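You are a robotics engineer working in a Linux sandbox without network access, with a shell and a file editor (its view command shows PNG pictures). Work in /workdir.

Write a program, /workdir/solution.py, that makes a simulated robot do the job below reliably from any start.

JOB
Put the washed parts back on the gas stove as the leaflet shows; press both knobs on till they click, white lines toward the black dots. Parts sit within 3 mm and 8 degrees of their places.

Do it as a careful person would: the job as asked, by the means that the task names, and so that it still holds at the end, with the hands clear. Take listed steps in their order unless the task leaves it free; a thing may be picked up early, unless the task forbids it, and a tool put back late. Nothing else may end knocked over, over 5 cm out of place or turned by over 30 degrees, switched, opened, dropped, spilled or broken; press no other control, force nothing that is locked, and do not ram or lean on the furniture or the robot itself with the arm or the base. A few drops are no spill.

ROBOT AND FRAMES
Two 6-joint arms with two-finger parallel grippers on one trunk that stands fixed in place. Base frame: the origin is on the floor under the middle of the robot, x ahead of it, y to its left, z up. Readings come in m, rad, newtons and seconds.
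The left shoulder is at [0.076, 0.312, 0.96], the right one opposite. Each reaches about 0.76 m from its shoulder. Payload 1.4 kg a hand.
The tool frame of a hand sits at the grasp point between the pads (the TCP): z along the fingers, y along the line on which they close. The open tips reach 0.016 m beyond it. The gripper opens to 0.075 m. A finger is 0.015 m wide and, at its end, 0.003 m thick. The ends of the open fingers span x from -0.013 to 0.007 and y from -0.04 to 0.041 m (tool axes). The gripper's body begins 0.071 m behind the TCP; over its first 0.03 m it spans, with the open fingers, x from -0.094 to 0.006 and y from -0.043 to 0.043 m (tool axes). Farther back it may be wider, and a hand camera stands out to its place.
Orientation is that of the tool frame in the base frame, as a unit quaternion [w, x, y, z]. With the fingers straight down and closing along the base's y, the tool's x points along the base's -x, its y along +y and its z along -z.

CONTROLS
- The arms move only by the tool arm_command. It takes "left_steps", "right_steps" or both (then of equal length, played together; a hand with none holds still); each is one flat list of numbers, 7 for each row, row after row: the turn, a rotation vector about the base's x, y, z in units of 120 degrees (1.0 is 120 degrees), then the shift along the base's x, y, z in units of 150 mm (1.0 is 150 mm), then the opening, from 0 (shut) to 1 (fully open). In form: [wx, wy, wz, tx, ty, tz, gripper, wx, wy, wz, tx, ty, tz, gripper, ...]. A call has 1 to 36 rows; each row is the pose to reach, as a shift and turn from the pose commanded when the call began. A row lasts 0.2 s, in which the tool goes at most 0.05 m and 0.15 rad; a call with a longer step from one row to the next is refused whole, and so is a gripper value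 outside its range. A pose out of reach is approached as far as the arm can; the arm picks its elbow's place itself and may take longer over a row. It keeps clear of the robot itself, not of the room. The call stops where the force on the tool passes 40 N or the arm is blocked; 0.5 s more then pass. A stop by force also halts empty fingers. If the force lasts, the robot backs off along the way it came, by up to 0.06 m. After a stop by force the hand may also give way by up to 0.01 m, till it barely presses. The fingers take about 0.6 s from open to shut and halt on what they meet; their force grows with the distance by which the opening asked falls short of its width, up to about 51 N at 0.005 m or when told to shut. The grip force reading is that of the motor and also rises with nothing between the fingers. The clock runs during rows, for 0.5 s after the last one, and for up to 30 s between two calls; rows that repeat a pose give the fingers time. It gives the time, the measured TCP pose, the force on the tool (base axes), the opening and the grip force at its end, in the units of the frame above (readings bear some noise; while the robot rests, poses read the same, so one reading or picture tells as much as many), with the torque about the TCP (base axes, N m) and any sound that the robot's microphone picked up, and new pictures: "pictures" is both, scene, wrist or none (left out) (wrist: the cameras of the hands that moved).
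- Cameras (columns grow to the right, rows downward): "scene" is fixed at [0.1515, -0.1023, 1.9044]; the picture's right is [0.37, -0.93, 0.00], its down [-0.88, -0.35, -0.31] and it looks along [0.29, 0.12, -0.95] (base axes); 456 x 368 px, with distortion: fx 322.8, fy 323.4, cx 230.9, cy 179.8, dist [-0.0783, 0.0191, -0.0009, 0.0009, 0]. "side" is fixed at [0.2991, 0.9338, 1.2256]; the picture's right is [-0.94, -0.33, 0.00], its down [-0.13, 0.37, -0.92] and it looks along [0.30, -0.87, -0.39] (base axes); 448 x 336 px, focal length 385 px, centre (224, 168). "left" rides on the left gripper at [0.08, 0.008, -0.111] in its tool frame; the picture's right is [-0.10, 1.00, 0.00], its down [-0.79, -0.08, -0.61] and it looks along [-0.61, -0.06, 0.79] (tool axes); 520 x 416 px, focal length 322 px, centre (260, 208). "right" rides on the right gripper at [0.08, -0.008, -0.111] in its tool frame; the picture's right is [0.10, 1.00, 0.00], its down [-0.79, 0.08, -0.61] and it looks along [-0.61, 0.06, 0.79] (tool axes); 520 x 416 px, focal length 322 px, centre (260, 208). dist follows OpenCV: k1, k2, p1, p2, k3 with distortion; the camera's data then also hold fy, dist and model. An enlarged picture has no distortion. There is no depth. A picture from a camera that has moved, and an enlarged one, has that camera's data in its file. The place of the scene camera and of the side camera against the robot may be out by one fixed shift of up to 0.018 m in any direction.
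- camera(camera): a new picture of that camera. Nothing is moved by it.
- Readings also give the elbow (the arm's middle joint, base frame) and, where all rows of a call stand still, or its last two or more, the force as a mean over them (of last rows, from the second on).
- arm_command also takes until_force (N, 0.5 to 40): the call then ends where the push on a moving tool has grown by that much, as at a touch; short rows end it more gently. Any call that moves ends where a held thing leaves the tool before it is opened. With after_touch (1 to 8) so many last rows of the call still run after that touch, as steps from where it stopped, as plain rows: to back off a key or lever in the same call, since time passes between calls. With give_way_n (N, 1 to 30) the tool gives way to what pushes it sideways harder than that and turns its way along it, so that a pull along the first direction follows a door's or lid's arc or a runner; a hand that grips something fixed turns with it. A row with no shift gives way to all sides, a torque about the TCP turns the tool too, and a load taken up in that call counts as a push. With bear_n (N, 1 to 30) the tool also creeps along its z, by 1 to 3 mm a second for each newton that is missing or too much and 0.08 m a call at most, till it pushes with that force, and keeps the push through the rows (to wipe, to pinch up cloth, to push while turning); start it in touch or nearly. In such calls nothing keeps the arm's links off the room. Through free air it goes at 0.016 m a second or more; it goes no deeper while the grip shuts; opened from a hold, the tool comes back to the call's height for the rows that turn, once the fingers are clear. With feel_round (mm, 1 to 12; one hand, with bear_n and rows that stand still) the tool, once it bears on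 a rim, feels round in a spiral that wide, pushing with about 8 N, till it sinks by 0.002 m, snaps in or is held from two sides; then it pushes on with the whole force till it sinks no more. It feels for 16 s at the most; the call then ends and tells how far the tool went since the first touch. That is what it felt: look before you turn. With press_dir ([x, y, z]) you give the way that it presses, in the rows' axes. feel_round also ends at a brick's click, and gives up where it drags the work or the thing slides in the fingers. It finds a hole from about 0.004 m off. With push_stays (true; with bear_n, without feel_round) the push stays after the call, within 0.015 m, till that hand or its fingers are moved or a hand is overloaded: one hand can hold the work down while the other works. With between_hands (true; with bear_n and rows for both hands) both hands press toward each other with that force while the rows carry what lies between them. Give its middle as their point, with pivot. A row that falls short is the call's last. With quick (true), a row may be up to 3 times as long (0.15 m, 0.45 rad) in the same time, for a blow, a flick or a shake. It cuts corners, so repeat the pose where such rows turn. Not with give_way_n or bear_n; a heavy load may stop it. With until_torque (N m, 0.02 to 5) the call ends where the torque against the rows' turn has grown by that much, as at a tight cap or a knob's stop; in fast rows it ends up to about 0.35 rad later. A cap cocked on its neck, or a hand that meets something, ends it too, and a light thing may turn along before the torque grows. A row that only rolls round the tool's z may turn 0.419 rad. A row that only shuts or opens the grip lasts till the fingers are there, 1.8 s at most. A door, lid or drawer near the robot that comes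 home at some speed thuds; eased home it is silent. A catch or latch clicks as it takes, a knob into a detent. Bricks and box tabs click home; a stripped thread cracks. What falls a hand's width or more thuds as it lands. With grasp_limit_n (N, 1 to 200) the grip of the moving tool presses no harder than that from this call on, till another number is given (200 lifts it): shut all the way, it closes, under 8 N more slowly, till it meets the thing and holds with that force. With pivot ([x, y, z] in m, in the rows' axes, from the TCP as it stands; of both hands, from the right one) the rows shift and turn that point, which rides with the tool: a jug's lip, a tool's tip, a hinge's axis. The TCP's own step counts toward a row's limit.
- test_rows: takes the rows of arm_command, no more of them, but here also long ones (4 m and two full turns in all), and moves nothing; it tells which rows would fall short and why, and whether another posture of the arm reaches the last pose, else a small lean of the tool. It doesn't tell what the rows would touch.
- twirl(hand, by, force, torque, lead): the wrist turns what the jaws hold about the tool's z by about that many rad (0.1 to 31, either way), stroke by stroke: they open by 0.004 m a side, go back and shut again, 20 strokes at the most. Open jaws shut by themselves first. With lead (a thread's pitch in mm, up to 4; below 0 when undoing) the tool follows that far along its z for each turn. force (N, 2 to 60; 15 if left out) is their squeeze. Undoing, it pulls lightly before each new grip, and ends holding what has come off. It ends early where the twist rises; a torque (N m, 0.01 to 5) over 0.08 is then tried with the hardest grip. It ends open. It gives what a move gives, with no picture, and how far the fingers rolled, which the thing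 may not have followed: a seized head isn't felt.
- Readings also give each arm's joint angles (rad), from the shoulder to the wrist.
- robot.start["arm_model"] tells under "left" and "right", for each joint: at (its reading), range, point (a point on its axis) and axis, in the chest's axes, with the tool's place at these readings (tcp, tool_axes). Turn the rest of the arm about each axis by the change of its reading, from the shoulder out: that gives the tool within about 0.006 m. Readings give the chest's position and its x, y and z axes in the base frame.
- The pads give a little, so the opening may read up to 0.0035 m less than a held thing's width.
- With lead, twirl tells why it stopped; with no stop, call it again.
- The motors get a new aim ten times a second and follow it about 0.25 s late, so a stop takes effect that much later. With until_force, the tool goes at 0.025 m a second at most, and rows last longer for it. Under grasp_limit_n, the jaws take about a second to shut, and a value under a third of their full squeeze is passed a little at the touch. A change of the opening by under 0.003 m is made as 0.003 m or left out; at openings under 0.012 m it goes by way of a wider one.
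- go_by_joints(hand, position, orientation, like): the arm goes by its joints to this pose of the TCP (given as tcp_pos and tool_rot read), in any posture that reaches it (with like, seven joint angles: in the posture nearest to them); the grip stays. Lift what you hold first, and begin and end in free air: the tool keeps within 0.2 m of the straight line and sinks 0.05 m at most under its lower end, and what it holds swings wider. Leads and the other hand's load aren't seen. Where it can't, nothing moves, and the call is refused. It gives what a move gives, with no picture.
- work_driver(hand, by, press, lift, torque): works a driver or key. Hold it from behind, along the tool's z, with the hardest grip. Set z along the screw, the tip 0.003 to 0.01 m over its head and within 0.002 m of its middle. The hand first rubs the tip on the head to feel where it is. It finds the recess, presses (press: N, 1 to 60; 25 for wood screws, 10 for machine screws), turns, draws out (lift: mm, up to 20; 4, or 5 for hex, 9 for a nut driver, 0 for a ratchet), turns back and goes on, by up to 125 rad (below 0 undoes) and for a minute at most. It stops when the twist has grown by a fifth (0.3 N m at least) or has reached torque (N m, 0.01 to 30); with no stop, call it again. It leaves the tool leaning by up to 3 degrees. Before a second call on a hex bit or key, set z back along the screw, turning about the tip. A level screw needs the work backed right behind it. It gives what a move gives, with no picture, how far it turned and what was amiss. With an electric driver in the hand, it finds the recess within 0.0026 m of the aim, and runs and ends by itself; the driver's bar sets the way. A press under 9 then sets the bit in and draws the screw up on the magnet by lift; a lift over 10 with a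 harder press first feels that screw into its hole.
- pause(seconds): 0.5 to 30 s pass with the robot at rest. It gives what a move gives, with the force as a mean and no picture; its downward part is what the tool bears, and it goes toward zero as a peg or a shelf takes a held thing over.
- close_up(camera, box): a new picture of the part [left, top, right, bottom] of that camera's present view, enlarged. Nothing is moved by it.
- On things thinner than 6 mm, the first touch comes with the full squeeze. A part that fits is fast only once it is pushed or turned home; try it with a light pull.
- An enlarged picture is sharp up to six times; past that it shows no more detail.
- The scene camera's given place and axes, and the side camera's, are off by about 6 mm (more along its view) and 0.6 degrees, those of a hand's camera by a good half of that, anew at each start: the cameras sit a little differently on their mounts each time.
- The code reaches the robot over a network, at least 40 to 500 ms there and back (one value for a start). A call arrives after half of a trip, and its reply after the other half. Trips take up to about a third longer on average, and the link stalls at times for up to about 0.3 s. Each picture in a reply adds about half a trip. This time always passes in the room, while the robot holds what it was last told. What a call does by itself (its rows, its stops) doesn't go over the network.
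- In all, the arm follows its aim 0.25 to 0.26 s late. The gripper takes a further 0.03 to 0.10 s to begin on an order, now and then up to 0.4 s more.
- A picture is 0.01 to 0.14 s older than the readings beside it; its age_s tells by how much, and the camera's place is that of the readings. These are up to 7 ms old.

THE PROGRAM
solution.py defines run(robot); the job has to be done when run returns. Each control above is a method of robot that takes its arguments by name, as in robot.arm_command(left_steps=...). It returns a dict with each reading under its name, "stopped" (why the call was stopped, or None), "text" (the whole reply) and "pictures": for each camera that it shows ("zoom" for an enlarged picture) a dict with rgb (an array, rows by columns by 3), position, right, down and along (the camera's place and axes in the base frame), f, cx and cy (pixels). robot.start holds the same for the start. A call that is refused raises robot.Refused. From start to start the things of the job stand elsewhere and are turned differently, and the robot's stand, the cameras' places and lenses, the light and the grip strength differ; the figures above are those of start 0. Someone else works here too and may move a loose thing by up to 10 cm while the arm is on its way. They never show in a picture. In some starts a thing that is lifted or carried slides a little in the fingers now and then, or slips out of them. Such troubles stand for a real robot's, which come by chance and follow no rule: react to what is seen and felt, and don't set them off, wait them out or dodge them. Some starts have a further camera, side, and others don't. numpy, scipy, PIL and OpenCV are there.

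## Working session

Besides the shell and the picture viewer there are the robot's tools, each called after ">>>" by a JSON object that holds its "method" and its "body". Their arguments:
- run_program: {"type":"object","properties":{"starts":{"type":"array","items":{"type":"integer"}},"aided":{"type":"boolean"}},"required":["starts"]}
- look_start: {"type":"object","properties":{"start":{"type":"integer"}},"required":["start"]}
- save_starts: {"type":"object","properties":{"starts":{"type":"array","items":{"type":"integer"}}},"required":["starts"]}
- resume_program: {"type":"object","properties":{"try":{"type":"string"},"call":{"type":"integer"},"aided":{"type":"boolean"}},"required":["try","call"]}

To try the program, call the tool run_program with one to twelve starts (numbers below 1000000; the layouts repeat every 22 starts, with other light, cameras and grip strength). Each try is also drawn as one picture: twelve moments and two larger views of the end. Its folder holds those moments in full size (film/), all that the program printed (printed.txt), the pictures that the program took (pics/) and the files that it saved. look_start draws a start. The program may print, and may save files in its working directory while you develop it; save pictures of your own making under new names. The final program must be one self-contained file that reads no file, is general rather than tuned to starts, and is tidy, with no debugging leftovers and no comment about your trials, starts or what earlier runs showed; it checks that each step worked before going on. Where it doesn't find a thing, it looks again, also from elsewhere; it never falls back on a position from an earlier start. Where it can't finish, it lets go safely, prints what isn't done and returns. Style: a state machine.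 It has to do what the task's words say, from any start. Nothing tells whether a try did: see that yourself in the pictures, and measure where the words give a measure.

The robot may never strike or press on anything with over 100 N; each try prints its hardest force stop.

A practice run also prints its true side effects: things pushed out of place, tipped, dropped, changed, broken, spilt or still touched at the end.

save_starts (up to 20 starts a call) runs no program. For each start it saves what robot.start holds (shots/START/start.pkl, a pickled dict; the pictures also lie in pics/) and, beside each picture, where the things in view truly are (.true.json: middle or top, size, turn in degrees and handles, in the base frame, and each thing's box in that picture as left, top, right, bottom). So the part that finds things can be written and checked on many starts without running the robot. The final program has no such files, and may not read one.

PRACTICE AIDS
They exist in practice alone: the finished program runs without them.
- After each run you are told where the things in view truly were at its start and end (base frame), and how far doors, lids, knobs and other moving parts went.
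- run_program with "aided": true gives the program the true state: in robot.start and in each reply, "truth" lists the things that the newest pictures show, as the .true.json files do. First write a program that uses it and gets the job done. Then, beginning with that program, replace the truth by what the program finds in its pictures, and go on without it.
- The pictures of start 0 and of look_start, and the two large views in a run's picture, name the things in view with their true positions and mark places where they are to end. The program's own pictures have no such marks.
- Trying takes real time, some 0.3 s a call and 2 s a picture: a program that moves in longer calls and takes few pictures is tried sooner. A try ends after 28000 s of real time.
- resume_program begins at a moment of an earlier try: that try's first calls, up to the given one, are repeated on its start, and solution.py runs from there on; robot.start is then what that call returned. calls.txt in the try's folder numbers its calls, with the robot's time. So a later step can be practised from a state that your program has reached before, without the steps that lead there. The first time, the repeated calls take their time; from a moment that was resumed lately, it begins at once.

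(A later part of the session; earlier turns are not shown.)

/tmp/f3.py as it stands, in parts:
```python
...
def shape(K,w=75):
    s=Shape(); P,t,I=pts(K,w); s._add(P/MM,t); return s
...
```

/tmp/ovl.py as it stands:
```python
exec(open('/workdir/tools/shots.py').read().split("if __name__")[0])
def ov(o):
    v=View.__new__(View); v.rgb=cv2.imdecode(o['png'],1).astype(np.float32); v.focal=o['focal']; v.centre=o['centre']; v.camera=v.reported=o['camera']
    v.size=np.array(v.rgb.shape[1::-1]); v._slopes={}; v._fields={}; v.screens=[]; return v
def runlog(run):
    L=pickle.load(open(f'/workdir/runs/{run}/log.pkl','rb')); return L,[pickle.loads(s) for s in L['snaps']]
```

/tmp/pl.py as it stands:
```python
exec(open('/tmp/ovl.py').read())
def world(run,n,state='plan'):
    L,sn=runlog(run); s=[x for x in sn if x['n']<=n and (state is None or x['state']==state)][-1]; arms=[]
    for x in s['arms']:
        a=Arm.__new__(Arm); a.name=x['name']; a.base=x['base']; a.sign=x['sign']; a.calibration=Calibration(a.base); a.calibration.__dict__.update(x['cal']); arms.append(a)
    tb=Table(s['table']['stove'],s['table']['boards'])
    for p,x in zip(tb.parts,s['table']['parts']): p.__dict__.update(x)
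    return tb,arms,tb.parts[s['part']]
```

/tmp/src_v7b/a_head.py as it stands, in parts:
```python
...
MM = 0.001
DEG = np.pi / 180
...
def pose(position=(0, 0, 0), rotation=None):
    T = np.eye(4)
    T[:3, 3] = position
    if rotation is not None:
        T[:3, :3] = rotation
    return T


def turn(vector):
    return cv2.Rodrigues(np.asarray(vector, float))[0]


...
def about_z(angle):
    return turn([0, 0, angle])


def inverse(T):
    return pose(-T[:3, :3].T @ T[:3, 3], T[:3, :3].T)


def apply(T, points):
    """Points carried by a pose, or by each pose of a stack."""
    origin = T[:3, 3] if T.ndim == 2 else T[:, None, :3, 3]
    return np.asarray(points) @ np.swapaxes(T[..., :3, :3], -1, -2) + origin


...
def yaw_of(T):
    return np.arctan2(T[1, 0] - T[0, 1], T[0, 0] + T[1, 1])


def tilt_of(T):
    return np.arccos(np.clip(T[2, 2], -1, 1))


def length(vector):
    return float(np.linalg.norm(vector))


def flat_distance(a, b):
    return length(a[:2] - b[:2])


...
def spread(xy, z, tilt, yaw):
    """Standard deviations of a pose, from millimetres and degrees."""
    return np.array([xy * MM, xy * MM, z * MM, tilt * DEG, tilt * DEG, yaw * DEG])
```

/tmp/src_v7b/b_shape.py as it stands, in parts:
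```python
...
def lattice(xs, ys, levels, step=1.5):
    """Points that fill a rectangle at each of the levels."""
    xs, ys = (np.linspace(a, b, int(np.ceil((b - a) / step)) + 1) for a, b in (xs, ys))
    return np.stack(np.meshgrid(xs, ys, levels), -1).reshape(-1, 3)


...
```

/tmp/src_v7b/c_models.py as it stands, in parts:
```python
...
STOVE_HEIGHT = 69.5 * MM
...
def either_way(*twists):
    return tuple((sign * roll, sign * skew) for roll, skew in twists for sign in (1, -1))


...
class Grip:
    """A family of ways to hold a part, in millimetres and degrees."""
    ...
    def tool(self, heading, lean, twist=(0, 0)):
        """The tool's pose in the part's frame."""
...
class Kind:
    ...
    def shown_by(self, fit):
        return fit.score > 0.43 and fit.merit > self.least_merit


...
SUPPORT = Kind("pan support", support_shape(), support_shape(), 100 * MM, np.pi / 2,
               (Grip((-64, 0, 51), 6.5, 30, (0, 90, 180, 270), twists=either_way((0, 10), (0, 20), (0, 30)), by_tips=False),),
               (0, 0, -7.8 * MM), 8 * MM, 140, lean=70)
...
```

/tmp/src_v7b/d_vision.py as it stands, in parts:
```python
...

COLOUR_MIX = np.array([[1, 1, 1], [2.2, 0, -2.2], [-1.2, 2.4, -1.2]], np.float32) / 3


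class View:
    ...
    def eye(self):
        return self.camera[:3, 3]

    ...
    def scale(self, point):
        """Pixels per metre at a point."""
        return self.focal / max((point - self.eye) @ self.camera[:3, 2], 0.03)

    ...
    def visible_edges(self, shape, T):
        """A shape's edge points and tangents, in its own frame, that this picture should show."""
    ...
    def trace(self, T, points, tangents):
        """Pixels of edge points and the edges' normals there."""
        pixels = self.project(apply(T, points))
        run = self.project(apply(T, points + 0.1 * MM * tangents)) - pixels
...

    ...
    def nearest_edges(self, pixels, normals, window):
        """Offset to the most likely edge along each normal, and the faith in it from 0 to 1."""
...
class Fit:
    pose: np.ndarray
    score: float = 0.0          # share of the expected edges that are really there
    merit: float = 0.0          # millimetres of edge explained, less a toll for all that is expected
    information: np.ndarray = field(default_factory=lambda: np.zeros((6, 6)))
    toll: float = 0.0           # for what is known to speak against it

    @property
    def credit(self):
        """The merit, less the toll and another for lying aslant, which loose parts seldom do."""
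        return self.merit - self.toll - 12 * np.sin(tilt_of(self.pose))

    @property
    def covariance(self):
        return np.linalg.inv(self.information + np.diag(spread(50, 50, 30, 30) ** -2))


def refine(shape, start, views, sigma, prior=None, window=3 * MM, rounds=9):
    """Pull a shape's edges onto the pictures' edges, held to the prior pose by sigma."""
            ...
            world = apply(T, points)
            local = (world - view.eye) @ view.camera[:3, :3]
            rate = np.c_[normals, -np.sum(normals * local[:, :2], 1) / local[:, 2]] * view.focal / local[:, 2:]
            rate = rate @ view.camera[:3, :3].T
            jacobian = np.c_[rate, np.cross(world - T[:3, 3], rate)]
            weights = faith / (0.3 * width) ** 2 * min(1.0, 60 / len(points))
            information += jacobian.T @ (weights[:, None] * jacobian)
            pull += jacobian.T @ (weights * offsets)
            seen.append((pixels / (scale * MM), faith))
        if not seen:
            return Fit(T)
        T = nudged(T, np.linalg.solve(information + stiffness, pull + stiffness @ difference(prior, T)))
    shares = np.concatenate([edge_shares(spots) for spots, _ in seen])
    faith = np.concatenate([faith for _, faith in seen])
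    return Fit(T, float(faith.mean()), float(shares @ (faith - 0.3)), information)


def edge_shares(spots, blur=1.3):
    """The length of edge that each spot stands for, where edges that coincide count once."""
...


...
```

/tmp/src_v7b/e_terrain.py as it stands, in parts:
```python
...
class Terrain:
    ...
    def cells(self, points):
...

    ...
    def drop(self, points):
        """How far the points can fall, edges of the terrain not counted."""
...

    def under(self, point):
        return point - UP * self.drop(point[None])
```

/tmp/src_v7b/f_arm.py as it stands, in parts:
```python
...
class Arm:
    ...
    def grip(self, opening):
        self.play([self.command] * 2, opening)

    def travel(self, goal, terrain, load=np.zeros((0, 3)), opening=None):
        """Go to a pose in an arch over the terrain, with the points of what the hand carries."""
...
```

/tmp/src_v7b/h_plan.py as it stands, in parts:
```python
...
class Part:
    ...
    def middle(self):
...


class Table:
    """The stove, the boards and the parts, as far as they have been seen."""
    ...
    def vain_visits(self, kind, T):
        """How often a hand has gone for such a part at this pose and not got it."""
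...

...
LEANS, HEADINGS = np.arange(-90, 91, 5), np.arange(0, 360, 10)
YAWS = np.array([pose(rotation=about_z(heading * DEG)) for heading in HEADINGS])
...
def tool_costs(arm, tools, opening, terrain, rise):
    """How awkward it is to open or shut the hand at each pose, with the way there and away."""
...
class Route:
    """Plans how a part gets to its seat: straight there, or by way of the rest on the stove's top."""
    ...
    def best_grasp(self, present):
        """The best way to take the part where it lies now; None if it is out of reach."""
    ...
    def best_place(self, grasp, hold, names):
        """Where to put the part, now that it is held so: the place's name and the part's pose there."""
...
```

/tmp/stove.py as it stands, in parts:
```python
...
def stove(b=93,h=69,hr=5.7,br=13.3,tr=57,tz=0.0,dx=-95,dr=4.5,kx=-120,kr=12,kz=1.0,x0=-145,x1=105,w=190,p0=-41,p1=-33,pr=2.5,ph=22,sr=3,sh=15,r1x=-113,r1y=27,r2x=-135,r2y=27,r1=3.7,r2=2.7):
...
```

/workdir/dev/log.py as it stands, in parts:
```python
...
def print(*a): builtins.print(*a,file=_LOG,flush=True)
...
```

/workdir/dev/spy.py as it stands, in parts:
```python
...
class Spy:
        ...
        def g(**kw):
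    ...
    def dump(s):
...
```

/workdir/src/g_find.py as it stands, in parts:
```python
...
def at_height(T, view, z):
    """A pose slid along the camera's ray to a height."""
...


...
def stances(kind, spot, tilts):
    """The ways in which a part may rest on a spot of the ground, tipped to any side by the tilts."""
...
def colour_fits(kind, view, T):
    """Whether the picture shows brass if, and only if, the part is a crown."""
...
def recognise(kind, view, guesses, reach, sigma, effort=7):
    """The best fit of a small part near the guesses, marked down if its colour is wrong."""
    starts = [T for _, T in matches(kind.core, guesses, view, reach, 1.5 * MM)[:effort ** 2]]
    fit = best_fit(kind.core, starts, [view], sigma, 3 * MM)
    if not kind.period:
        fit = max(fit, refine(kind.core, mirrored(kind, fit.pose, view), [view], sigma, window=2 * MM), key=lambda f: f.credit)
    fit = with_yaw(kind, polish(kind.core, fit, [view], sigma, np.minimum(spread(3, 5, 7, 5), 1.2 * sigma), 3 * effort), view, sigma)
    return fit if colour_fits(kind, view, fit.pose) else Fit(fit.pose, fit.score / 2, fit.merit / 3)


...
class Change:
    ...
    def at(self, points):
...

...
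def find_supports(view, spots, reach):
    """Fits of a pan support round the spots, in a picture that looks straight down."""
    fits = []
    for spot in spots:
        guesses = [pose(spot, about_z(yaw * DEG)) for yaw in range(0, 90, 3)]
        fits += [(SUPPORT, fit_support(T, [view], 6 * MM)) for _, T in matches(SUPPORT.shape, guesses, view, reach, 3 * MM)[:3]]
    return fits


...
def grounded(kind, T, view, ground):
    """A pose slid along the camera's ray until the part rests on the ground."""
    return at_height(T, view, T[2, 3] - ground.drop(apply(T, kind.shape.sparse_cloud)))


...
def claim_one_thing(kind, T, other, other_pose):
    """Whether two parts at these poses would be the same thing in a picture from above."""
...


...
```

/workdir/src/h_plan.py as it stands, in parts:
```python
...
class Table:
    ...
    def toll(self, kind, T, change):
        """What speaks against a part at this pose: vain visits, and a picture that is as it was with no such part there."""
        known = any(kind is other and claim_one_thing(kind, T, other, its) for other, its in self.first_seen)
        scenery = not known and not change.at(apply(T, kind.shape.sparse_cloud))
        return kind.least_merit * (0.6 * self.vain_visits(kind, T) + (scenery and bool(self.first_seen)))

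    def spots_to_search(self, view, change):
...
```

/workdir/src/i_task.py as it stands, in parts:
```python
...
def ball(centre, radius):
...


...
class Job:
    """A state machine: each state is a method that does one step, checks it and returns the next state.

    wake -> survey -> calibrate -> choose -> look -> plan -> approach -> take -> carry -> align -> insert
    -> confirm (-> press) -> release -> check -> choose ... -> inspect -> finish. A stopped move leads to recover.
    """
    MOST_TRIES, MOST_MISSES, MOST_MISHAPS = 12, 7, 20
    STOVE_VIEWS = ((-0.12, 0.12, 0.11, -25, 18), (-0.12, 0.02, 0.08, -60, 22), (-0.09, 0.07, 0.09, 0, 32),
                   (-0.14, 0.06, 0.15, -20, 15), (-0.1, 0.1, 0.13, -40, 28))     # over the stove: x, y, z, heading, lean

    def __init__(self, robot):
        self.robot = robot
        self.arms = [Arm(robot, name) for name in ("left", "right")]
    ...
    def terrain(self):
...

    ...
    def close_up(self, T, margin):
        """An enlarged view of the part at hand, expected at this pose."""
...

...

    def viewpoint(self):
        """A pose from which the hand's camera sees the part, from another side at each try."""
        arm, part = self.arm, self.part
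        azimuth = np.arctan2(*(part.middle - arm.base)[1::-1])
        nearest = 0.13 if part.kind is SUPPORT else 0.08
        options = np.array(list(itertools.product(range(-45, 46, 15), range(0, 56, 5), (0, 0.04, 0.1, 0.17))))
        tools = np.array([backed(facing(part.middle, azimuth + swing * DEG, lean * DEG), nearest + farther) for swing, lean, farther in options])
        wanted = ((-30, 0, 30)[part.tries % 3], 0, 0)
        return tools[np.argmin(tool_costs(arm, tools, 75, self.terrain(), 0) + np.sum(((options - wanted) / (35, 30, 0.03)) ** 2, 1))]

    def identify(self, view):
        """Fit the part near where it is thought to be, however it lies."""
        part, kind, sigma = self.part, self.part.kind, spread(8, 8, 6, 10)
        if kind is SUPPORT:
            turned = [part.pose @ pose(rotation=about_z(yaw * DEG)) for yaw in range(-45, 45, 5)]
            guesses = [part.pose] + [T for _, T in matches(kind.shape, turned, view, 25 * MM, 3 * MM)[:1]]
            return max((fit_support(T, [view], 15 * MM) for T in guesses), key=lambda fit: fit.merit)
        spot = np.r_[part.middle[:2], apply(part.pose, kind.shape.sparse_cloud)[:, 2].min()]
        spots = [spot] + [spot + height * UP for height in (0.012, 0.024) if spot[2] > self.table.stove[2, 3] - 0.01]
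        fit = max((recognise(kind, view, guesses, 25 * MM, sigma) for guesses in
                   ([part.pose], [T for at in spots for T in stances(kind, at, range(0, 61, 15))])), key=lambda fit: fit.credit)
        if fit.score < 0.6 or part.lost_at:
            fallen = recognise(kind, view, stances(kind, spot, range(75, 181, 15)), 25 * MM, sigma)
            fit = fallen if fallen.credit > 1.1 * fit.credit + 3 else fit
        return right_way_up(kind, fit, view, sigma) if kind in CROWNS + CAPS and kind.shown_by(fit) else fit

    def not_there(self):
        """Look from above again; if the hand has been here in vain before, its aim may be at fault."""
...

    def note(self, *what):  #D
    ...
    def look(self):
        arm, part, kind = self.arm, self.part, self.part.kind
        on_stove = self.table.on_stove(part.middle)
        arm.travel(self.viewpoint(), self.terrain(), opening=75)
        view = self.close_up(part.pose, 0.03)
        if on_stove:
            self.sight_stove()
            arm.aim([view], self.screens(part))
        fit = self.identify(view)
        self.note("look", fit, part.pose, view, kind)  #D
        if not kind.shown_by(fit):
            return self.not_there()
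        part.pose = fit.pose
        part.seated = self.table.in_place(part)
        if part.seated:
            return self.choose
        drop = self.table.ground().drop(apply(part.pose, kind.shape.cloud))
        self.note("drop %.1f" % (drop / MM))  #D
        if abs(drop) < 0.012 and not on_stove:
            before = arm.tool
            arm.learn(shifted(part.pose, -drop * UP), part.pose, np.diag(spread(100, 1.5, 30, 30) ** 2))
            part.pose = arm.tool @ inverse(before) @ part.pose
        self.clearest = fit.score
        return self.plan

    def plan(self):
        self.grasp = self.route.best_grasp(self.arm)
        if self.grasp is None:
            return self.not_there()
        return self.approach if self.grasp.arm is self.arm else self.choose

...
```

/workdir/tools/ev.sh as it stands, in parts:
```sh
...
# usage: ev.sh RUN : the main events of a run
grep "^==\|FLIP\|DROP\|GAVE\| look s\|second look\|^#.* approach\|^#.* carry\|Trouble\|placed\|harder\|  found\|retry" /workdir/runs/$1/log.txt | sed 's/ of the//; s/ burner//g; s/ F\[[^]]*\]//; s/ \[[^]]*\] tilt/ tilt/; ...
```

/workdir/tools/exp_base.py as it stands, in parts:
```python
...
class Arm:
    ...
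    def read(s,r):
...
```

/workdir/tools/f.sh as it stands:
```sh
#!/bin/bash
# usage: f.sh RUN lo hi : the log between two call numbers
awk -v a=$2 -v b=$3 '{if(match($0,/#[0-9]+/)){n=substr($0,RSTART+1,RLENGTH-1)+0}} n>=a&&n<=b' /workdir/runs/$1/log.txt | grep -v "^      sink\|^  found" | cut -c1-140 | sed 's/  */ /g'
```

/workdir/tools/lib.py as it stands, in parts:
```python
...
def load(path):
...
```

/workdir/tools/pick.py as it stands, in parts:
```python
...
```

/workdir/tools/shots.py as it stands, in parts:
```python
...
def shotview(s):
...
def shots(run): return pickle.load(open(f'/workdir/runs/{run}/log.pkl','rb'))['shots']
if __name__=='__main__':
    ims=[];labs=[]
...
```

View /workdir/view/m.png

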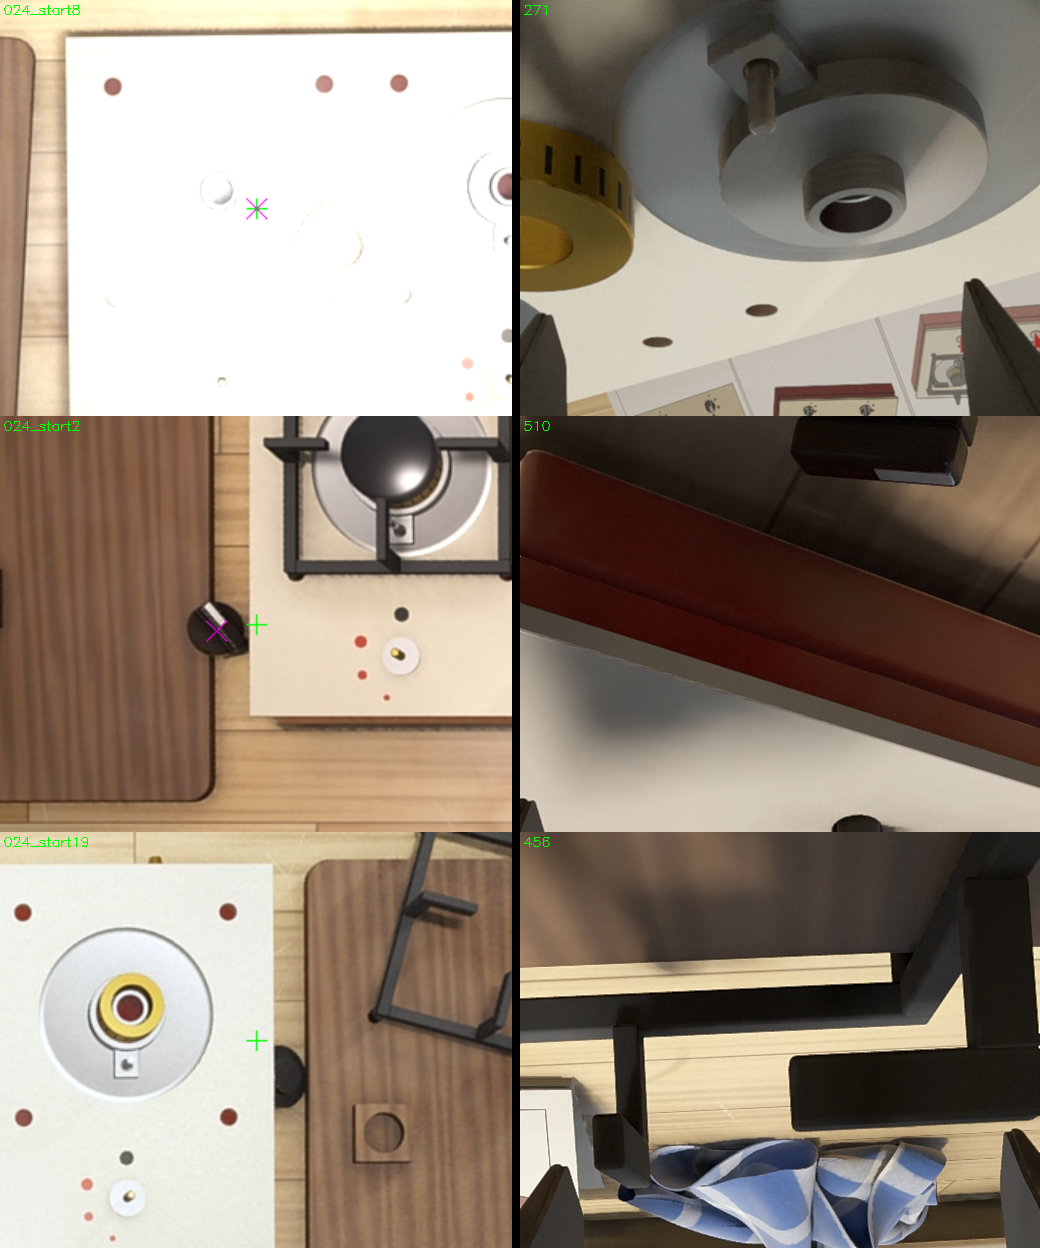

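```bash
cd /workdir; cat > /tmp/s6.py <<'E'
exec(open('/tmp/ovl.py').read())
def weakest(shape,T,view,p=4):
    P,t=view.visible_edges(shape,T)
    if len(P)<8: return 0,0
    sc=view.scale(apply(T,P.mean(0))); px,n=view.trace(T,P,t); off,f=view.nearest_edges(px,n,max(1.6,0.45*MM*sc)); sh=edge_shares(px/(sc*MM))
    a=np.arange(12)*np.pi/12; W=sh*(np.c_[np.cos(a),np.sin(a)]@n.T)**p
    return (W@f/(W.sum(1)+1e-9)).min(), (W@f).min()
rows=[]
for d in sorted(glob.glob('runs/02[0-4]_start*')):
    if not os.path.exists(d+'/log.pkl'): continue
    run=d.split('/')[1]; L=pickle.load(open(d+'/log.pkl','rb')); S=L['shots']
    for i,s in enumerate(S):
        if s['what'] in('look','second look') and s['kind']!='pan support':
            k=KINDS[s['kind']]; v=shotview(s); parts=Table(s['stove'],[]).parts
            v.screens+=[(q.kind.shape,T,1.5*MM) for j,(q,T) in enumerate(zip(parts,s['others'])) if T is not None and j!=s['part']]
            f=refine(k.shape,s['pose'],[v],spread(.01,.01,.01,.01),window=0.1*MM,rounds=1)
            nxt=[x['what'] for x in S[i+1:i+8] if x['what'] in('in hand','look','approach','second look')]
            rows.append((run,s['n'],s['kind'],f.score,f.merit,*weakest(k.shape,s['pose'],v),tilt_of(s['pose'])/DEG,k.shown_by(f),nxt[:3]))
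pickle.dump(rows,open('/tmp/weak.pkl','wb'))
acc=[r for r in rows if r[8]]
print(len(rows),len(acc))
for r in sorted(acc,key=lambda r:r[5])[:32]: print(r[0],r[1],r[2],'s%.2f m%.0f w%.2f a%.1f t%.0f'%r[3:8],r[9])
E
python /tmp/s6.py
```

```text
650 585
021_start3 423 small burner cap s0.75 m40 w0.00 a0.0 t28 ['look', 'look', 'look']
024_start6 291 large burner cap s0.65 m46 w0.00 a0.0 t26 ['look', 'approach', 'in hand']
024_start19 484 small burner cap s0.57 m38 w0.00 a0.1 t20 ['approach', 'second look', 'approach']
024_start19 487 small burner cap s0.67 m35 w0.00 a0.1 t167 ['approach', 'look', 'approach']
024_start19 456 small burner cap s0.73 m53 w0.00 a0.1 t24 ['look', 'look', 'approach']
021_start4 319 gas knob s0.54 m42 w0.01 a0.1 t93 ['look', 'look', 'look']
021_start10 286 large burner cap s0.63 m27 w0.01 a0.1 t12 ['approach', 'look', 'look']
021_start4 62 gas knob s0.55 m42 w0.02 a0.4 t93 ['look', 'approach', 'in hand']
021_start3 458 small burner cap s0.66 m44 w0.02 a0.2 t26 ['look', 'look']
024_start3 322 large burner cap s0.72 m53 w0.03 a0.3 t173 ['look', 'approach', 'look']
024_start19 551 small burner cap s0.57 m43 w0.04 a0.2 t165 ['look']
022_start1 355 large burner cap s0.55 m47 w0.05 a0.3 t18 ['look', 'approach', 'look']
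024_start19 470 small burner cap s0.76 m42 w0.13 a0.8 t121 ['look', 'approach', 'second look']
021_start3 493 small burner cap s0.83 m59 w0.14 a1.2 t28 []
022_start2 69 small burner body s0.59 m85 w0.22 a13.0 t59 ['approach', 'in hand', 'in hand']
023_start55 223 large burner cap s0.58 m35 w0.23 a1.1 t94 ['look', 'approach', 'in hand']
021_start0 106 large burner body s0.47 m69 w0.26 a14.3 t45 ['approach', 'in hand', 'look']
024_start19 537 small burner cap s0.63 m41 w0.26 a2.5 t13 ['approach', 'look', 'look']
022_start1 369 large burner cap s0.63 m43 w0.27 a3.4 t19 ['approach', 'look', 'look']
024_start19 502 small burner cap s0.46 m32 w0.29 a3.4 t18 ['approach', 'look', 'look']
022_start5 68 gas knob s0.54 m42 w0.33 a10.4 t60 ['approach', 'in hand', 'in hand']
021_start0 82 large burner body s0.50 m68 w0.35 a16.9 t45 ['look', 'approach', 'in hand']
021_start3 471 small burner cap s0.62 m36 w0.36 a4.5 t23 ['look']
023_start59 465 gas knob s0.56 m58 w0.38 a16.7 t21 ['approach', 'in hand', 'in hand']
024_start16 313 small burner cap s0.48 m28 w0.38 a21.9 t0 ['approach', 'in hand', 'look']
020_start47 241 large burner cap s0.52 m48 w0.40 a21.0 t0 ['approach', 'in hand', 'in hand']
021_start0 67 large burner body s0.47 m65 w0.41 a20.9 t44 ['look', 'look', 'approach']
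021_start5 68 gas knob s0.52 m43 w0.41 a12.6 t59 ['look', 'approach', 'in hand']
024_start5 143 small burner body s0.55 m66 w0.41 a20.9 t33 ['approach', 'in hand', 'in hand']
022_start0 68 large burner body s0.47 m67 w0.42 a21.4 t44 ['approach', 'in hand', 'in hand']
023_start53 156 small burner body s0.63 m125 w0.43 a29.1 t58 ['approach', 'in hand', 'in hand']
021_start2 87 small burner body s0.68 m121 w0.44 a27.5 t59 ['approach', 'in hand', 'in hand']
```

```bash
cd /workdir; cat > /tmp/s7.py <<'E'
exec(open('/tmp/s6.py').read().split('rows=[]')[0])
rows=pickle.load(open('/tmp/weak.pkl','rb')); acc=[r for r in rows if r[8]]
for r in sorted(acc,key=lambda r:r[6])[15:27]: print(r[0],r[1],r[2],'s%.2f m%.0f w%.2f a%.1f t%.0f'%r[3:8],r[9])
out={};sc={}
for d in sorted(glob.glob('runs/023_start*')):
    run=d.split('/')[1]; L,sn=runlog(run)
    for s in L['shots']:
        if s['what'] in('in hand','approach','placed'):
            k=KINDS[s['kind']]; out.setdefault((s['what'],k.name),[]).append(weakest(k.shape,s['pose'],shotview(s))[1])
    v=ov(L['overviews'][0]); d0=[x for x in sn if x['table']][0]['table']; tb=Table(d0['stove'],d0['boards'])
    for p,x in zip(tb.parts,d0['parts']):
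        f=refine(p.kind.shape,x['pose'],[v],spread(2,5,3,3),window=2*MM); sc.setdefault(p.kind.name,[]).append(weakest(p.kind.shape,f.pose,v)[1])
for k,a in sorted(out.items()): print(k,np.percentile(a,[0,10,50]).round(0))
for k,a in sc.items(): print('scene',k,np.percentile(a,[0,10,50]).round(0))
E
python /tmp/s7.py
```

```text
024_start19 537 small burner cap s0.63 m41 w0.26 a2.5 t13 ['approach', 'look', 'look']
024_start19 502 small burner cap s0.46 m32 w0.29 a3.4 t18 ['approach', 'look', 'look']
022_start1 369 large burner cap s0.63 m43 w0.27 a3.4 t19 ['approach', 'look', 'look']
021_start3 471 small burner cap s0.62 m36 w0.36 a4.5 t23 ['look']
022_start5 68 gas knob s0.54 m42 w0.33 a10.4 t60 ['approach', 'in hand', 'in hand']
021_start5 68 gas knob s0.52 m43 w0.41 a12.6 t59 ['look', 'approach', 'in hand']
022_start2 69 small burner body s0.59 m85 w0.22 a13.0 t59 ['approach', 'in hand', 'in hand']
021_start11 155 gas knob s0.51 m46 w0.46 a13.3 t52 ['approach', 'second look', 'approach']
021_start0 307 large burner cap s0.69 m85 w0.65 a14.1 t1 ['approach', 'in hand', 'look']
022_start1 198 large burner crown s0.55 m53 w0.65 a14.2 t89 ['approach', 'in hand', 'in hand']
021_start0 106 large burner body s0.47 m69 w0.26 a14.3 t45 ['approach', 'in hand', 'look']
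021_start1 168 large burner crown s0.55 m61 w0.67 a15.7 t90 ['approach', 'in hand', 'in hand']
('approach', 'gas knob') [ 2. 36. 45.]
('approach', 'large burner body') [34. 41. 49.]
('approach', 'large burner cap') [11. 11. 17.]
('approach', 'large burner crown') [27. 27. 32.]
('approach', 'pan support') [ 20. 116. 223.]
('approach', 'small burner body') [40. 42. 51.]
('approach', 'small burner cap') [17. 19. 22.]
('approach', 'small burner crown') [30. 34. 41.]
('in hand', 'gas knob') [14. 19. 34.]
('in hand', 'large burner body') [18. 25. 31.]
('in hand', 'large burner cap') [1. 4. 6.]
('in hand', 'large burner crown') [ 8.  9. 16.]
('in hand', 'pan support') [ 95. 113. 173.]
('in hand', 'small burner body') [23. 28. 35.]
('in hand', 'small burner cap') [3. 4. 6.]
('in hand', 'small burner crown') [ 9. 18. 25.]
('placed', 'gas knob') [33. 37. 42.]
('placed', 'large burner body') [37. 39. 47.]
('placed', 'large burner cap') [ 7. 15. 18.]
('placed', 'large burner crown') [24. 27. 33.]
('placed', 'pan support') [128. 168. 253.]
('placed', 'small burner body') [43. 46. 56.]
('placed', 'small burner cap') [17. 19. 25.]
('placed', 'small burner crown') [37. 37. 44.]
scene large burner body [ 33.  42. 115.]
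scene small burner body [ 83.  85. 100.]
scene large burner crown [82. 85. 94.]
scene small burner crown [57. 59. 71.]
scene large burner cap [49. 52. 66.]
scene small burner cap [33. 33. 46.]
scene pan support [231. 257. 288.]
scene gas knob [24. 26. 33.]
```

```bash
cd /workdir; cat > /tmp/s8.py <<'E'
exec(open('/tmp/ovl.py').read())
for pat in ('runs/01[5-9]_start*','runs/02[03]_start*','runs/024_start*'):
  out=[]
  for d in sorted(glob.glob(pat)):
    if not os.path.exists(d+'/log.pkl'): continue
    try: L,sn=runlog(d.split('/')[1])
    except Exception: continue
    for i,s in enumerate(sn):
        if s['state']=='let_go':
            k=s['part']; la=sn[i+1]['table']['parts'][k].get('lost_at')
            nx=[x for x in sn[i:] if x['state']=='take' and x['part']==k]
            if nx and la is not None and len(la):
                P=nx[0]['table']['parts'][k]['pose']; out.append((k,round(flat_distance(P[:3,3],la[0])/MM),round(tilt_of(P)/DEG)))
  print(pat,sorted(out))
E
python /tmp/s8.py
```

```text
runs/01[5-9]_start* [(0, 2, 0), (0, 20, 0), (0, 44, 2), (3, 3, 1), (4, 21, 6), (6, 30, 5), (6, 58, 5), (6, 59, 0)]
runs/02[03]_start* [(1, 55, 173), (3, 46, 0), (5, 29, 13), (6, 67, 0), (7, 63, 0)]
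runs/024_start* [(0, 28, 0), (0, 31, 0), (0, 41, 0), (0, 56, 0), (0, 63, 0), (0, 63, 0), (0, 67, 1), (0, 86, 0), (1, 7, 33), (1, 20, 0), (1, 22, 0), (1, 29, 0), (1, 30, 0), (1, 45, 35), (2, 34, 21), (2, 46, 0), (2, 48, 0), (2, 54, 14), (2, 60, 0), (2, 66, 1), (3, 8, 0), (3, 17, 0), (3, 25, 30), (3, 26, 3), (3, 41, 46), (3, 53, 0), (3, 60, 4), (4, 1, 1), (4, 26, 1), (4, 44, 1), (4, 47, 28), (4, 48, 1), (4, 49, 27), (4, 51, 12), (4, 60, 1), (4, 70, 1), (4, 102, 176), (5, 3, 13), (5, 25, 0), (5, 54, 0), (5, 61, 1), (5, 74, 1), (5, 453, 162), (6, 14, 0), (6, 44, 0), (6, 56, 20), (6, 70, 21), (7, 27, 5), (7, 49, 6), (7, 54, 4), (8, 36, 0), (8, 42, 0), (8, 53, 36), (8, 62, 0), (9, 23, 0), (9, 52, 0)]
```

```bash
cd /workdir; cp -r src /tmp/src_v7c; python - <<'E'
def edit(p,*pairs):
    s=open(p).read()
    for a,b in pairs:
        assert s.count(a)==1,(p,a,s.count(a)); s=s.replace(a,b)
    open(p,'w').write(s)
edit('src/d_vision.py',
('''    toll: float = 0.0           # for what''','''    breadth: float = 0.0        # millimetres of edge found in the direction that has least
    toll: float = 0.0           # for what'''),
('''            seen.append((pixels / (scale * MM), faith))
''','''            seen.append((pixels / (scale * MM), normals, faith))
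'''),
('''    shares = np.concatenate([edge_shares(spots) for spots, _ in seen])
    faith = np.concatenate([faith for _, faith in seen])
    return Fit(T, float(faith.mean()), float(shares @ (faith - 0.3)), information)
''','''    shares, normals, faith = map(np.concatenate, zip(*[(edge_shares(spots), *others) for spots, *others in seen]))
    breadth = np.min((shares * faith) @ (normals @ DIRECTIONS) ** 4)
    return Fit(T, float(faith.mean()), float(shares @ (faith - 0.3)), information, breadth)
'''),
('''np.float32) / 3
''','''np.float32) / 3
DIRECTIONS = np.array([wave(np.arange(0, 180, 15) * DEG) for wave in (np.cos, np.sin)])
'''))
edit('src/g_find.py',
('''marked down if its colour is wrong."""''','''marked down if its colour is wrong or it rests on straight edges alone."""'''),
('''    return fit if colour_fits(kind, view, fit.pose) else''','''    return fit if fit.breadth > 6 and colour_fits(kind, view, fit.pose) else'''),
('''    return at_height(T, view, T[2, 3] - ground.drop(apply(T, kind.shape.sparse_cloud)))
''','''    for points in (kind.middle[None], kind.shape.sparse_cloud):
        T = at_height(T, view, T[2, 3] - ground.drop(apply(T, points)))
    return T
'''))
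edit('src/e_terrain.py',
('''    def under(self, point):''','''    def hidden(self, points, eyes):
        """The share of the points that the terrain hides from each eye."""
        rays = points + np.linspace(0.03, 0.6, 20)[:, None, None, None] * (eyes - points)
        return np.any(self.heights[self.cells(rays)] > rays[..., 2], 0).mean(-1)

    def under(self, point):'''))
edit('src/h_plan.py',
('''        """What speaks against a part at this pose: vain visits, and a picture that is as it was with no such part there."""
        known = any(kind is other and claim_one_thing(kind, T, other, its) for other, its in self.first_seen)
        scenery = not known and not change.at(apply(T, kind.shape.sparse_cloud))
        return kind.least_merit * (0.6 * self.vain_visits(kind, T) + (scenery and bool(self.first_seen)))
''','''        """What speaks against a part at this pose: vain visits, a picture that has not changed there, its having been lost far off."""
        toll = 0.6 * self.vain_visits(kind, T)
        if self.first_seen and not any(kind is other and claim_one_thing(kind, T, other, its) for other, its in self.first_seen):
            falls = [flat_distance(T[:3, 3], spot) for part in self.parts if part.kind is kind for spot in part.lost_at]
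            unchanged = not change.at(apply(T, kind.shape.sparse_cloud))
            toll += (unchanged + bool(falls)) * min(falls + [0.25]) / 0.25
        return toll * kind.least_merit
'''))
edit('src/i_task.py',
('''    def viewpoint(self):
''','''    def viewpoint(self, nearest):
'''),
('''        nearest = 0.13 if part.kind is SUPPORT else 0.08
''',''),
('''        wanted = ((-30, 0, 30)[part.tries % 3], 0, 0)
        return tools[np.argmin(tool_costs(arm, tools, 75, self.terrain(), 0) + np.sum(((options - wanted) / (35, 30, 0.03)) ** 2, 1))]

    def identify(self, view):
        """Fit the part near where it is thought to be, however it lies."""
''','''        unwanted = np.sum(((options - ((-30, 0, 30)[part.tries % 3], 0, 0)) / (35, 30, 0.03)) ** 2, 1)
        hidden = self.table.ground().hidden(ball(part.middle, 0.02), apply(tools, arm.lens.eye[None]))
        return tools[np.argmin(tool_costs(arm, tools, 75, self.terrain(), 0) + unwanted + 10 * hidden)]

    def identify(self, view, guess):
        """Fit the part near a guess at its pose, however it lies."""
'''),
('''            turned = [part.pose @ pose(rotation=about_z(yaw * DEG)) for yaw in range(-45, 45, 5)]
            guesses = [part.pose] + [T''','''            turned = [guess @ pose(rotation=about_z(yaw * DEG)) for yaw in range(-45, 45, 5)]
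            guesses = [guess] + [T'''),
('''        spot = np.r_[part.middle[:2], apply(part.pose, kind.shape.sparse_cloud)[:, 2].min()]
''','''        spot = np.r_[apply(guess, kind.middle)[:2], apply(guess, kind.shape.sparse_cloud)[:, 2].min()]
'''),
('''                   ([part.pose], [T for at''','''                   ([guess], [T for at'''),
('''        arm.travel(self.viewpoint(), self.terrain(), opening=75)
''','''        arm.travel(self.viewpoint(0.13 if kind is SUPPORT else 0.08), self.terrain(), opening=75)
'''),
('''        fit = self.identify(view)
        self.note("look", fit, part.pose, view, kind)  #D
        if not kind.shown_by(fit):
            return self.not_there()
''','''        fit = self.identify(view, part.pose)
        self.note("look", fit, part.pose, view, kind)  #D
        if not kind.shown_by(fit):
            return self.look_around if part.lost_at or part.not_found_at else self.not_there()
'''),
('''    def plan(self):
''','''    def look_around(self):
        """Search the ground all round where the part should have been, from farther off."""
        part, kind, ground = self.part, self.part.kind, self.table.ground()
        self.arm.travel(self.viewpoint(0.14), self.terrain())
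        view = self.close_up(part.pose, 0.08)
        spots = [ground.under(part.middle + offset * MM) for offset in lattice((-55, 55), (-55, 55), (0,), 55)]
        fit = max((self.identify(view, stances(kind, spot, (0,))[0]) for spot in spots), key=lambda fit: fit.credit)
        self.note("look around", fit, part.pose, view, kind)  #D
        if not kind.shown_by(fit) or self.table.vain_visits(kind, fit.pose):
            return self.not_there()
        part.not_found_at.append(part.middle)
        part.pose = fit.pose
        return self.choose

    def plan(self):
'''),
('''        fit = self.identify(view)
        self.note("second look"''','''        fit = self.identify(view, part.pose)
        self.note("second look"'''),
('''    wake -> survey -> calibrate -> choose -> look -> plan -> approach -> take -> carry -> align -> insert
    -> confirm''','''    wake -> survey -> calibrate -> choose -> look (-> look_around) -> plan -> approach -> take -> carry -> align
    -> insert -> confirm'''))
E
cat > /tmp/s9.py <<'E'
exec(open('/tmp/pl.py').read())
def show(tb,arms,p):
    for leg in range(3):
        r=Route(tb,arms,p); g=r.best_grasp(None)
        if not g: print('   NONE'); return
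        pl=r.best_place(g,g.shut,('seat','rest')); W=p.pose@g.tool
        print('   grasp',g.arm.name,p.kind.grips.index(g.grip),g.twist,round(g.cost,1),'lean',round(np.arccos(-g.shut[2,2])/DEG),'z',W[:3,2].round(2),'y',W[:3,1].round(2),pl[0],None if pl[1] is None else round(tilt_of(pl[1])/DEG))
        if pl[0]=='seat' or pl[1] is None or tilt_of(pl[1])>0.1: return
        p.pose=pl[1]
if __name__=='__main__':
    tb,arms,p=world('024_start19',456,'look')
    print(tb.stove[:3,3],yaw_of(tb.stove)/DEG,[ (b[:3,3],yaw_of(b)/DEG) for b in tb.boards],tb.level)
    for dy,tilt in ((-0.210,0),(-0.210,15),(-0.215,15),(-0.225,15)):
        p.pose=stances(p.kind,apply(tb.stove,(-0.03,dy,-STOVE_HEIGHT)),(0,))[0]
        p.pose=p.pose@pose((0,0,tilt*0.0002),turn([-tilt*DEG,0,0])); print(dy,tilt); show(tb,arms,p)
    tb,arms,p=world('024_start3',718,'plan'); print(apply(inverse(tb.stove),p.middle),tilt_of(p.pose)/DEG,p.pose[:3,:3]); show(tb,arms,p)
E
python /tmp/s9.py
```

```text
[ 0.6103 -0.1477  0.7949] 0.2332141547653119 [(array([0.5664, 0.1861, 0.7399]), np.float64(0.25233250170894456)), (array([ 0.569 , -0.4793,  0.7395]), np.float64(0.3611852930290982))] 0.7254162460274137
-0.21 0
   NONE
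-0.21 15
   NONE
-0.215 15
   grasp right 1 (0, 0) 8.6 lean 60 z [ 0.3   0.66 -0.69] y [-0.94  0.33 -0.09] rest 0
   grasp right 0 (0, 0) 0.7 lean 35 z [ 0.1   0.57 -0.82] y [-0.99  0.17  0.  ] seat 0
-0.225 15
   grasp right 1 (0, 0) 8.1 lean 20 z [ 0.17  0.04 -0.98] y [ 0.87 -0.48  0.13] rest 0
   grasp right 0 (0, 0) 0.7 lean 35 z [ 0.1   0.57 -0.82] y [-0.99  0.17  0.  ] seat 0
[-0.1794 -0.2106 -0.053 ] 103.20165024087996 [[ 0.2392 -0.4112 -0.8796]
 [-0.8029  0.4257 -0.4173]
 [ 0.546   0.806  -0.2284]]
   NONE
```

```bash
cd /workdir; cat > /tmp/s10.py <<'E'
exec(open('/tmp/s9.py').read().split("if __name__")[0])
tb,arms,p=world('024_start19',456,'look')
for dy,tilt in ((-0.210,22),(-0.210,30),(-0.208,30),(-0.213,30)):
    T=pose(apply(tb.stove,(-0.03,dy,-STOVE_HEIGHT+0.014)),turn([-tilt*DEG,0,0])); p.pose=T; print(dy,tilt); show(tb,arms,p)
E
python /tmp/s10.py; tools/f.sh 024_start3 700 740 | head -40; rm -f view/m.png; python tools/pick.py 0.8 024_start3:715-735:look
```

```text
-0.21 22
   NONE
-0.21 30
   NONE
-0.208 30
   NONE
-0.213 30
   NONE
 #701 stove z3 s0.56 m118 [0.1 -0.6 0.9 -0.3 -0.0 -0.3]
 #704 stove z2 s0.62 m136 [2.1 -0.4 -0.1 0.0 -0.2 -0.1]
 #708 stove z0 s0.61 m180 [-0.5 -0.7 0.1 -0.0 0.0 -0.1]
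 #711 stove z4 s0.58 m143 [0.7 1.5 0.8 0.1 -0.3 0.5]
 #714 stove z2 s0.58 m111 [1.1 1.6 0.0 0.0 0.1 0.3]
#714 choose
== gas knob of the right burner right t1335
#715 look
 #718 look s0.72 m81 [12.7 -0.6 19.7 67.8 -79.0 -21.7] tilt103
 #718 drop -0.2
#718 plan
#718 survey
 #728 stove followed s0.50 m416 [0.0 -0.0 0.0 0.0 -0.0 -0.0]
 searching harder for gas knob
#728 calibrate
#728 choose
== gas knob of the right burner right t1359
#728 look
 #731 look s0.49 m17 [-13.0 -2.9 10.3 -107.7 -93.1 48.5] tilt132
#731 survey
```

View /workdir/view/m.png

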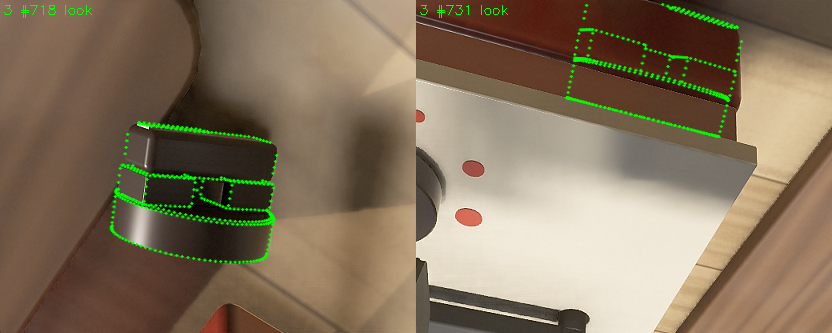

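```bash
cd /workdir; cat > /tmp/ed.py <<'E'
def edit(p,*pairs):
    p='/workdir/'+p; s=open(p).read()
    for a,b in pairs:
        assert s.count(a)==1,(p,a,s.count(a)); s=s.replace(a,b)
    open(p,'w').write(s)
E
cat > /tmp/s11.py <<'E'
exec(open('/tmp/s9.py').read().split("if __name__")[0])
import dataclasses
@lru_cache(None)
def holds(grip, twist=(0, 0)):
    tools = np.array([YAWS @ grip.tool(0, lean, twist) for lean in LEANS])
    leaning = (LEANS / 70) ** 2 if grip.from_below else np.where((abs(LEANS - 15) <= 55)|(grip.width>30), ((LEANS - 15) / 40) ** 2, np.inf)
    costs = np.where(np.isin(HEADINGS, grip.headings), grip.cost, np.inf) + leaning[:, None]
    return tools, costs + (twist != (0, 0)) * (0.7 + (length(twist) / 15) ** 2 / 2)
tb,arms,p=world('024_start3',718,'plan'); show(tb,arms,p)
tb,arms,p=world('024_start19',456,'look')
k=p.kind
for name,grips in (('leans',k.grips),('twists',(k.grips[0],dataclasses.replace(k.grips[1],twists=either_way((8,0))),k.grips[2])),
   ('shallow',k.grips+(Grip((0,0,2.5),43,50,cost=3),)),('shallow tw',k.grips+(Grip((0,0,2.5),43,50,cost=3,twists=either_way((6,0))),))):
  print(name); p.kind=dataclasses.replace(k,grips=grips)
  for dy,tilt in ((-0.210,22),(-0.210,30),(-0.208,30),(-0.213,30)):
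    T=pose(apply(tb.stove,(-0.03,dy,-STOVE_HEIGHT+0.014)),turn([-tilt*DEG,0,0])); p.pose=T; show(tb,arms,p)
E
python /tmp/s11.py | grep -v seat
```

```text
   grasp right 2 (0, 0) 18.4 lean 60 z [ 0.7  0.1 -0.7] y [-0.37  0.9  -0.24] rest 29
leans
   NONE
   NONE
   NONE
   grasp right 1 (0, 0) 8.2 lean 75 z [ 0.33  0.66 -0.68] y [-0.94  0.3  -0.17] rest 0
twists
   grasp right 1 (8, 0) 6.4 lean 25 z [ 0.2   0.03 -0.98] y [ 0.98 -0.11  0.19] rest 0
shallow
   NONE
   NONE
   NONE
   grasp right 1 (0, 0) 8.2 lean 75 z [ 0.33  0.66 -0.68] y [-0.94  0.3  -0.17] rest 0
shallow tw
   grasp right 3 (6, 0) 9.0 lean 25 z [ 0.17  0.03 -0.99] y [ 0.98 -0.12  0.16] rest 0
   NONE
   grasp right 1 (0, 0) 8.2 lean 75 z [ 0.33  0.66 -0.68] y [-0.94  0.3  -0.17] rest 0
```

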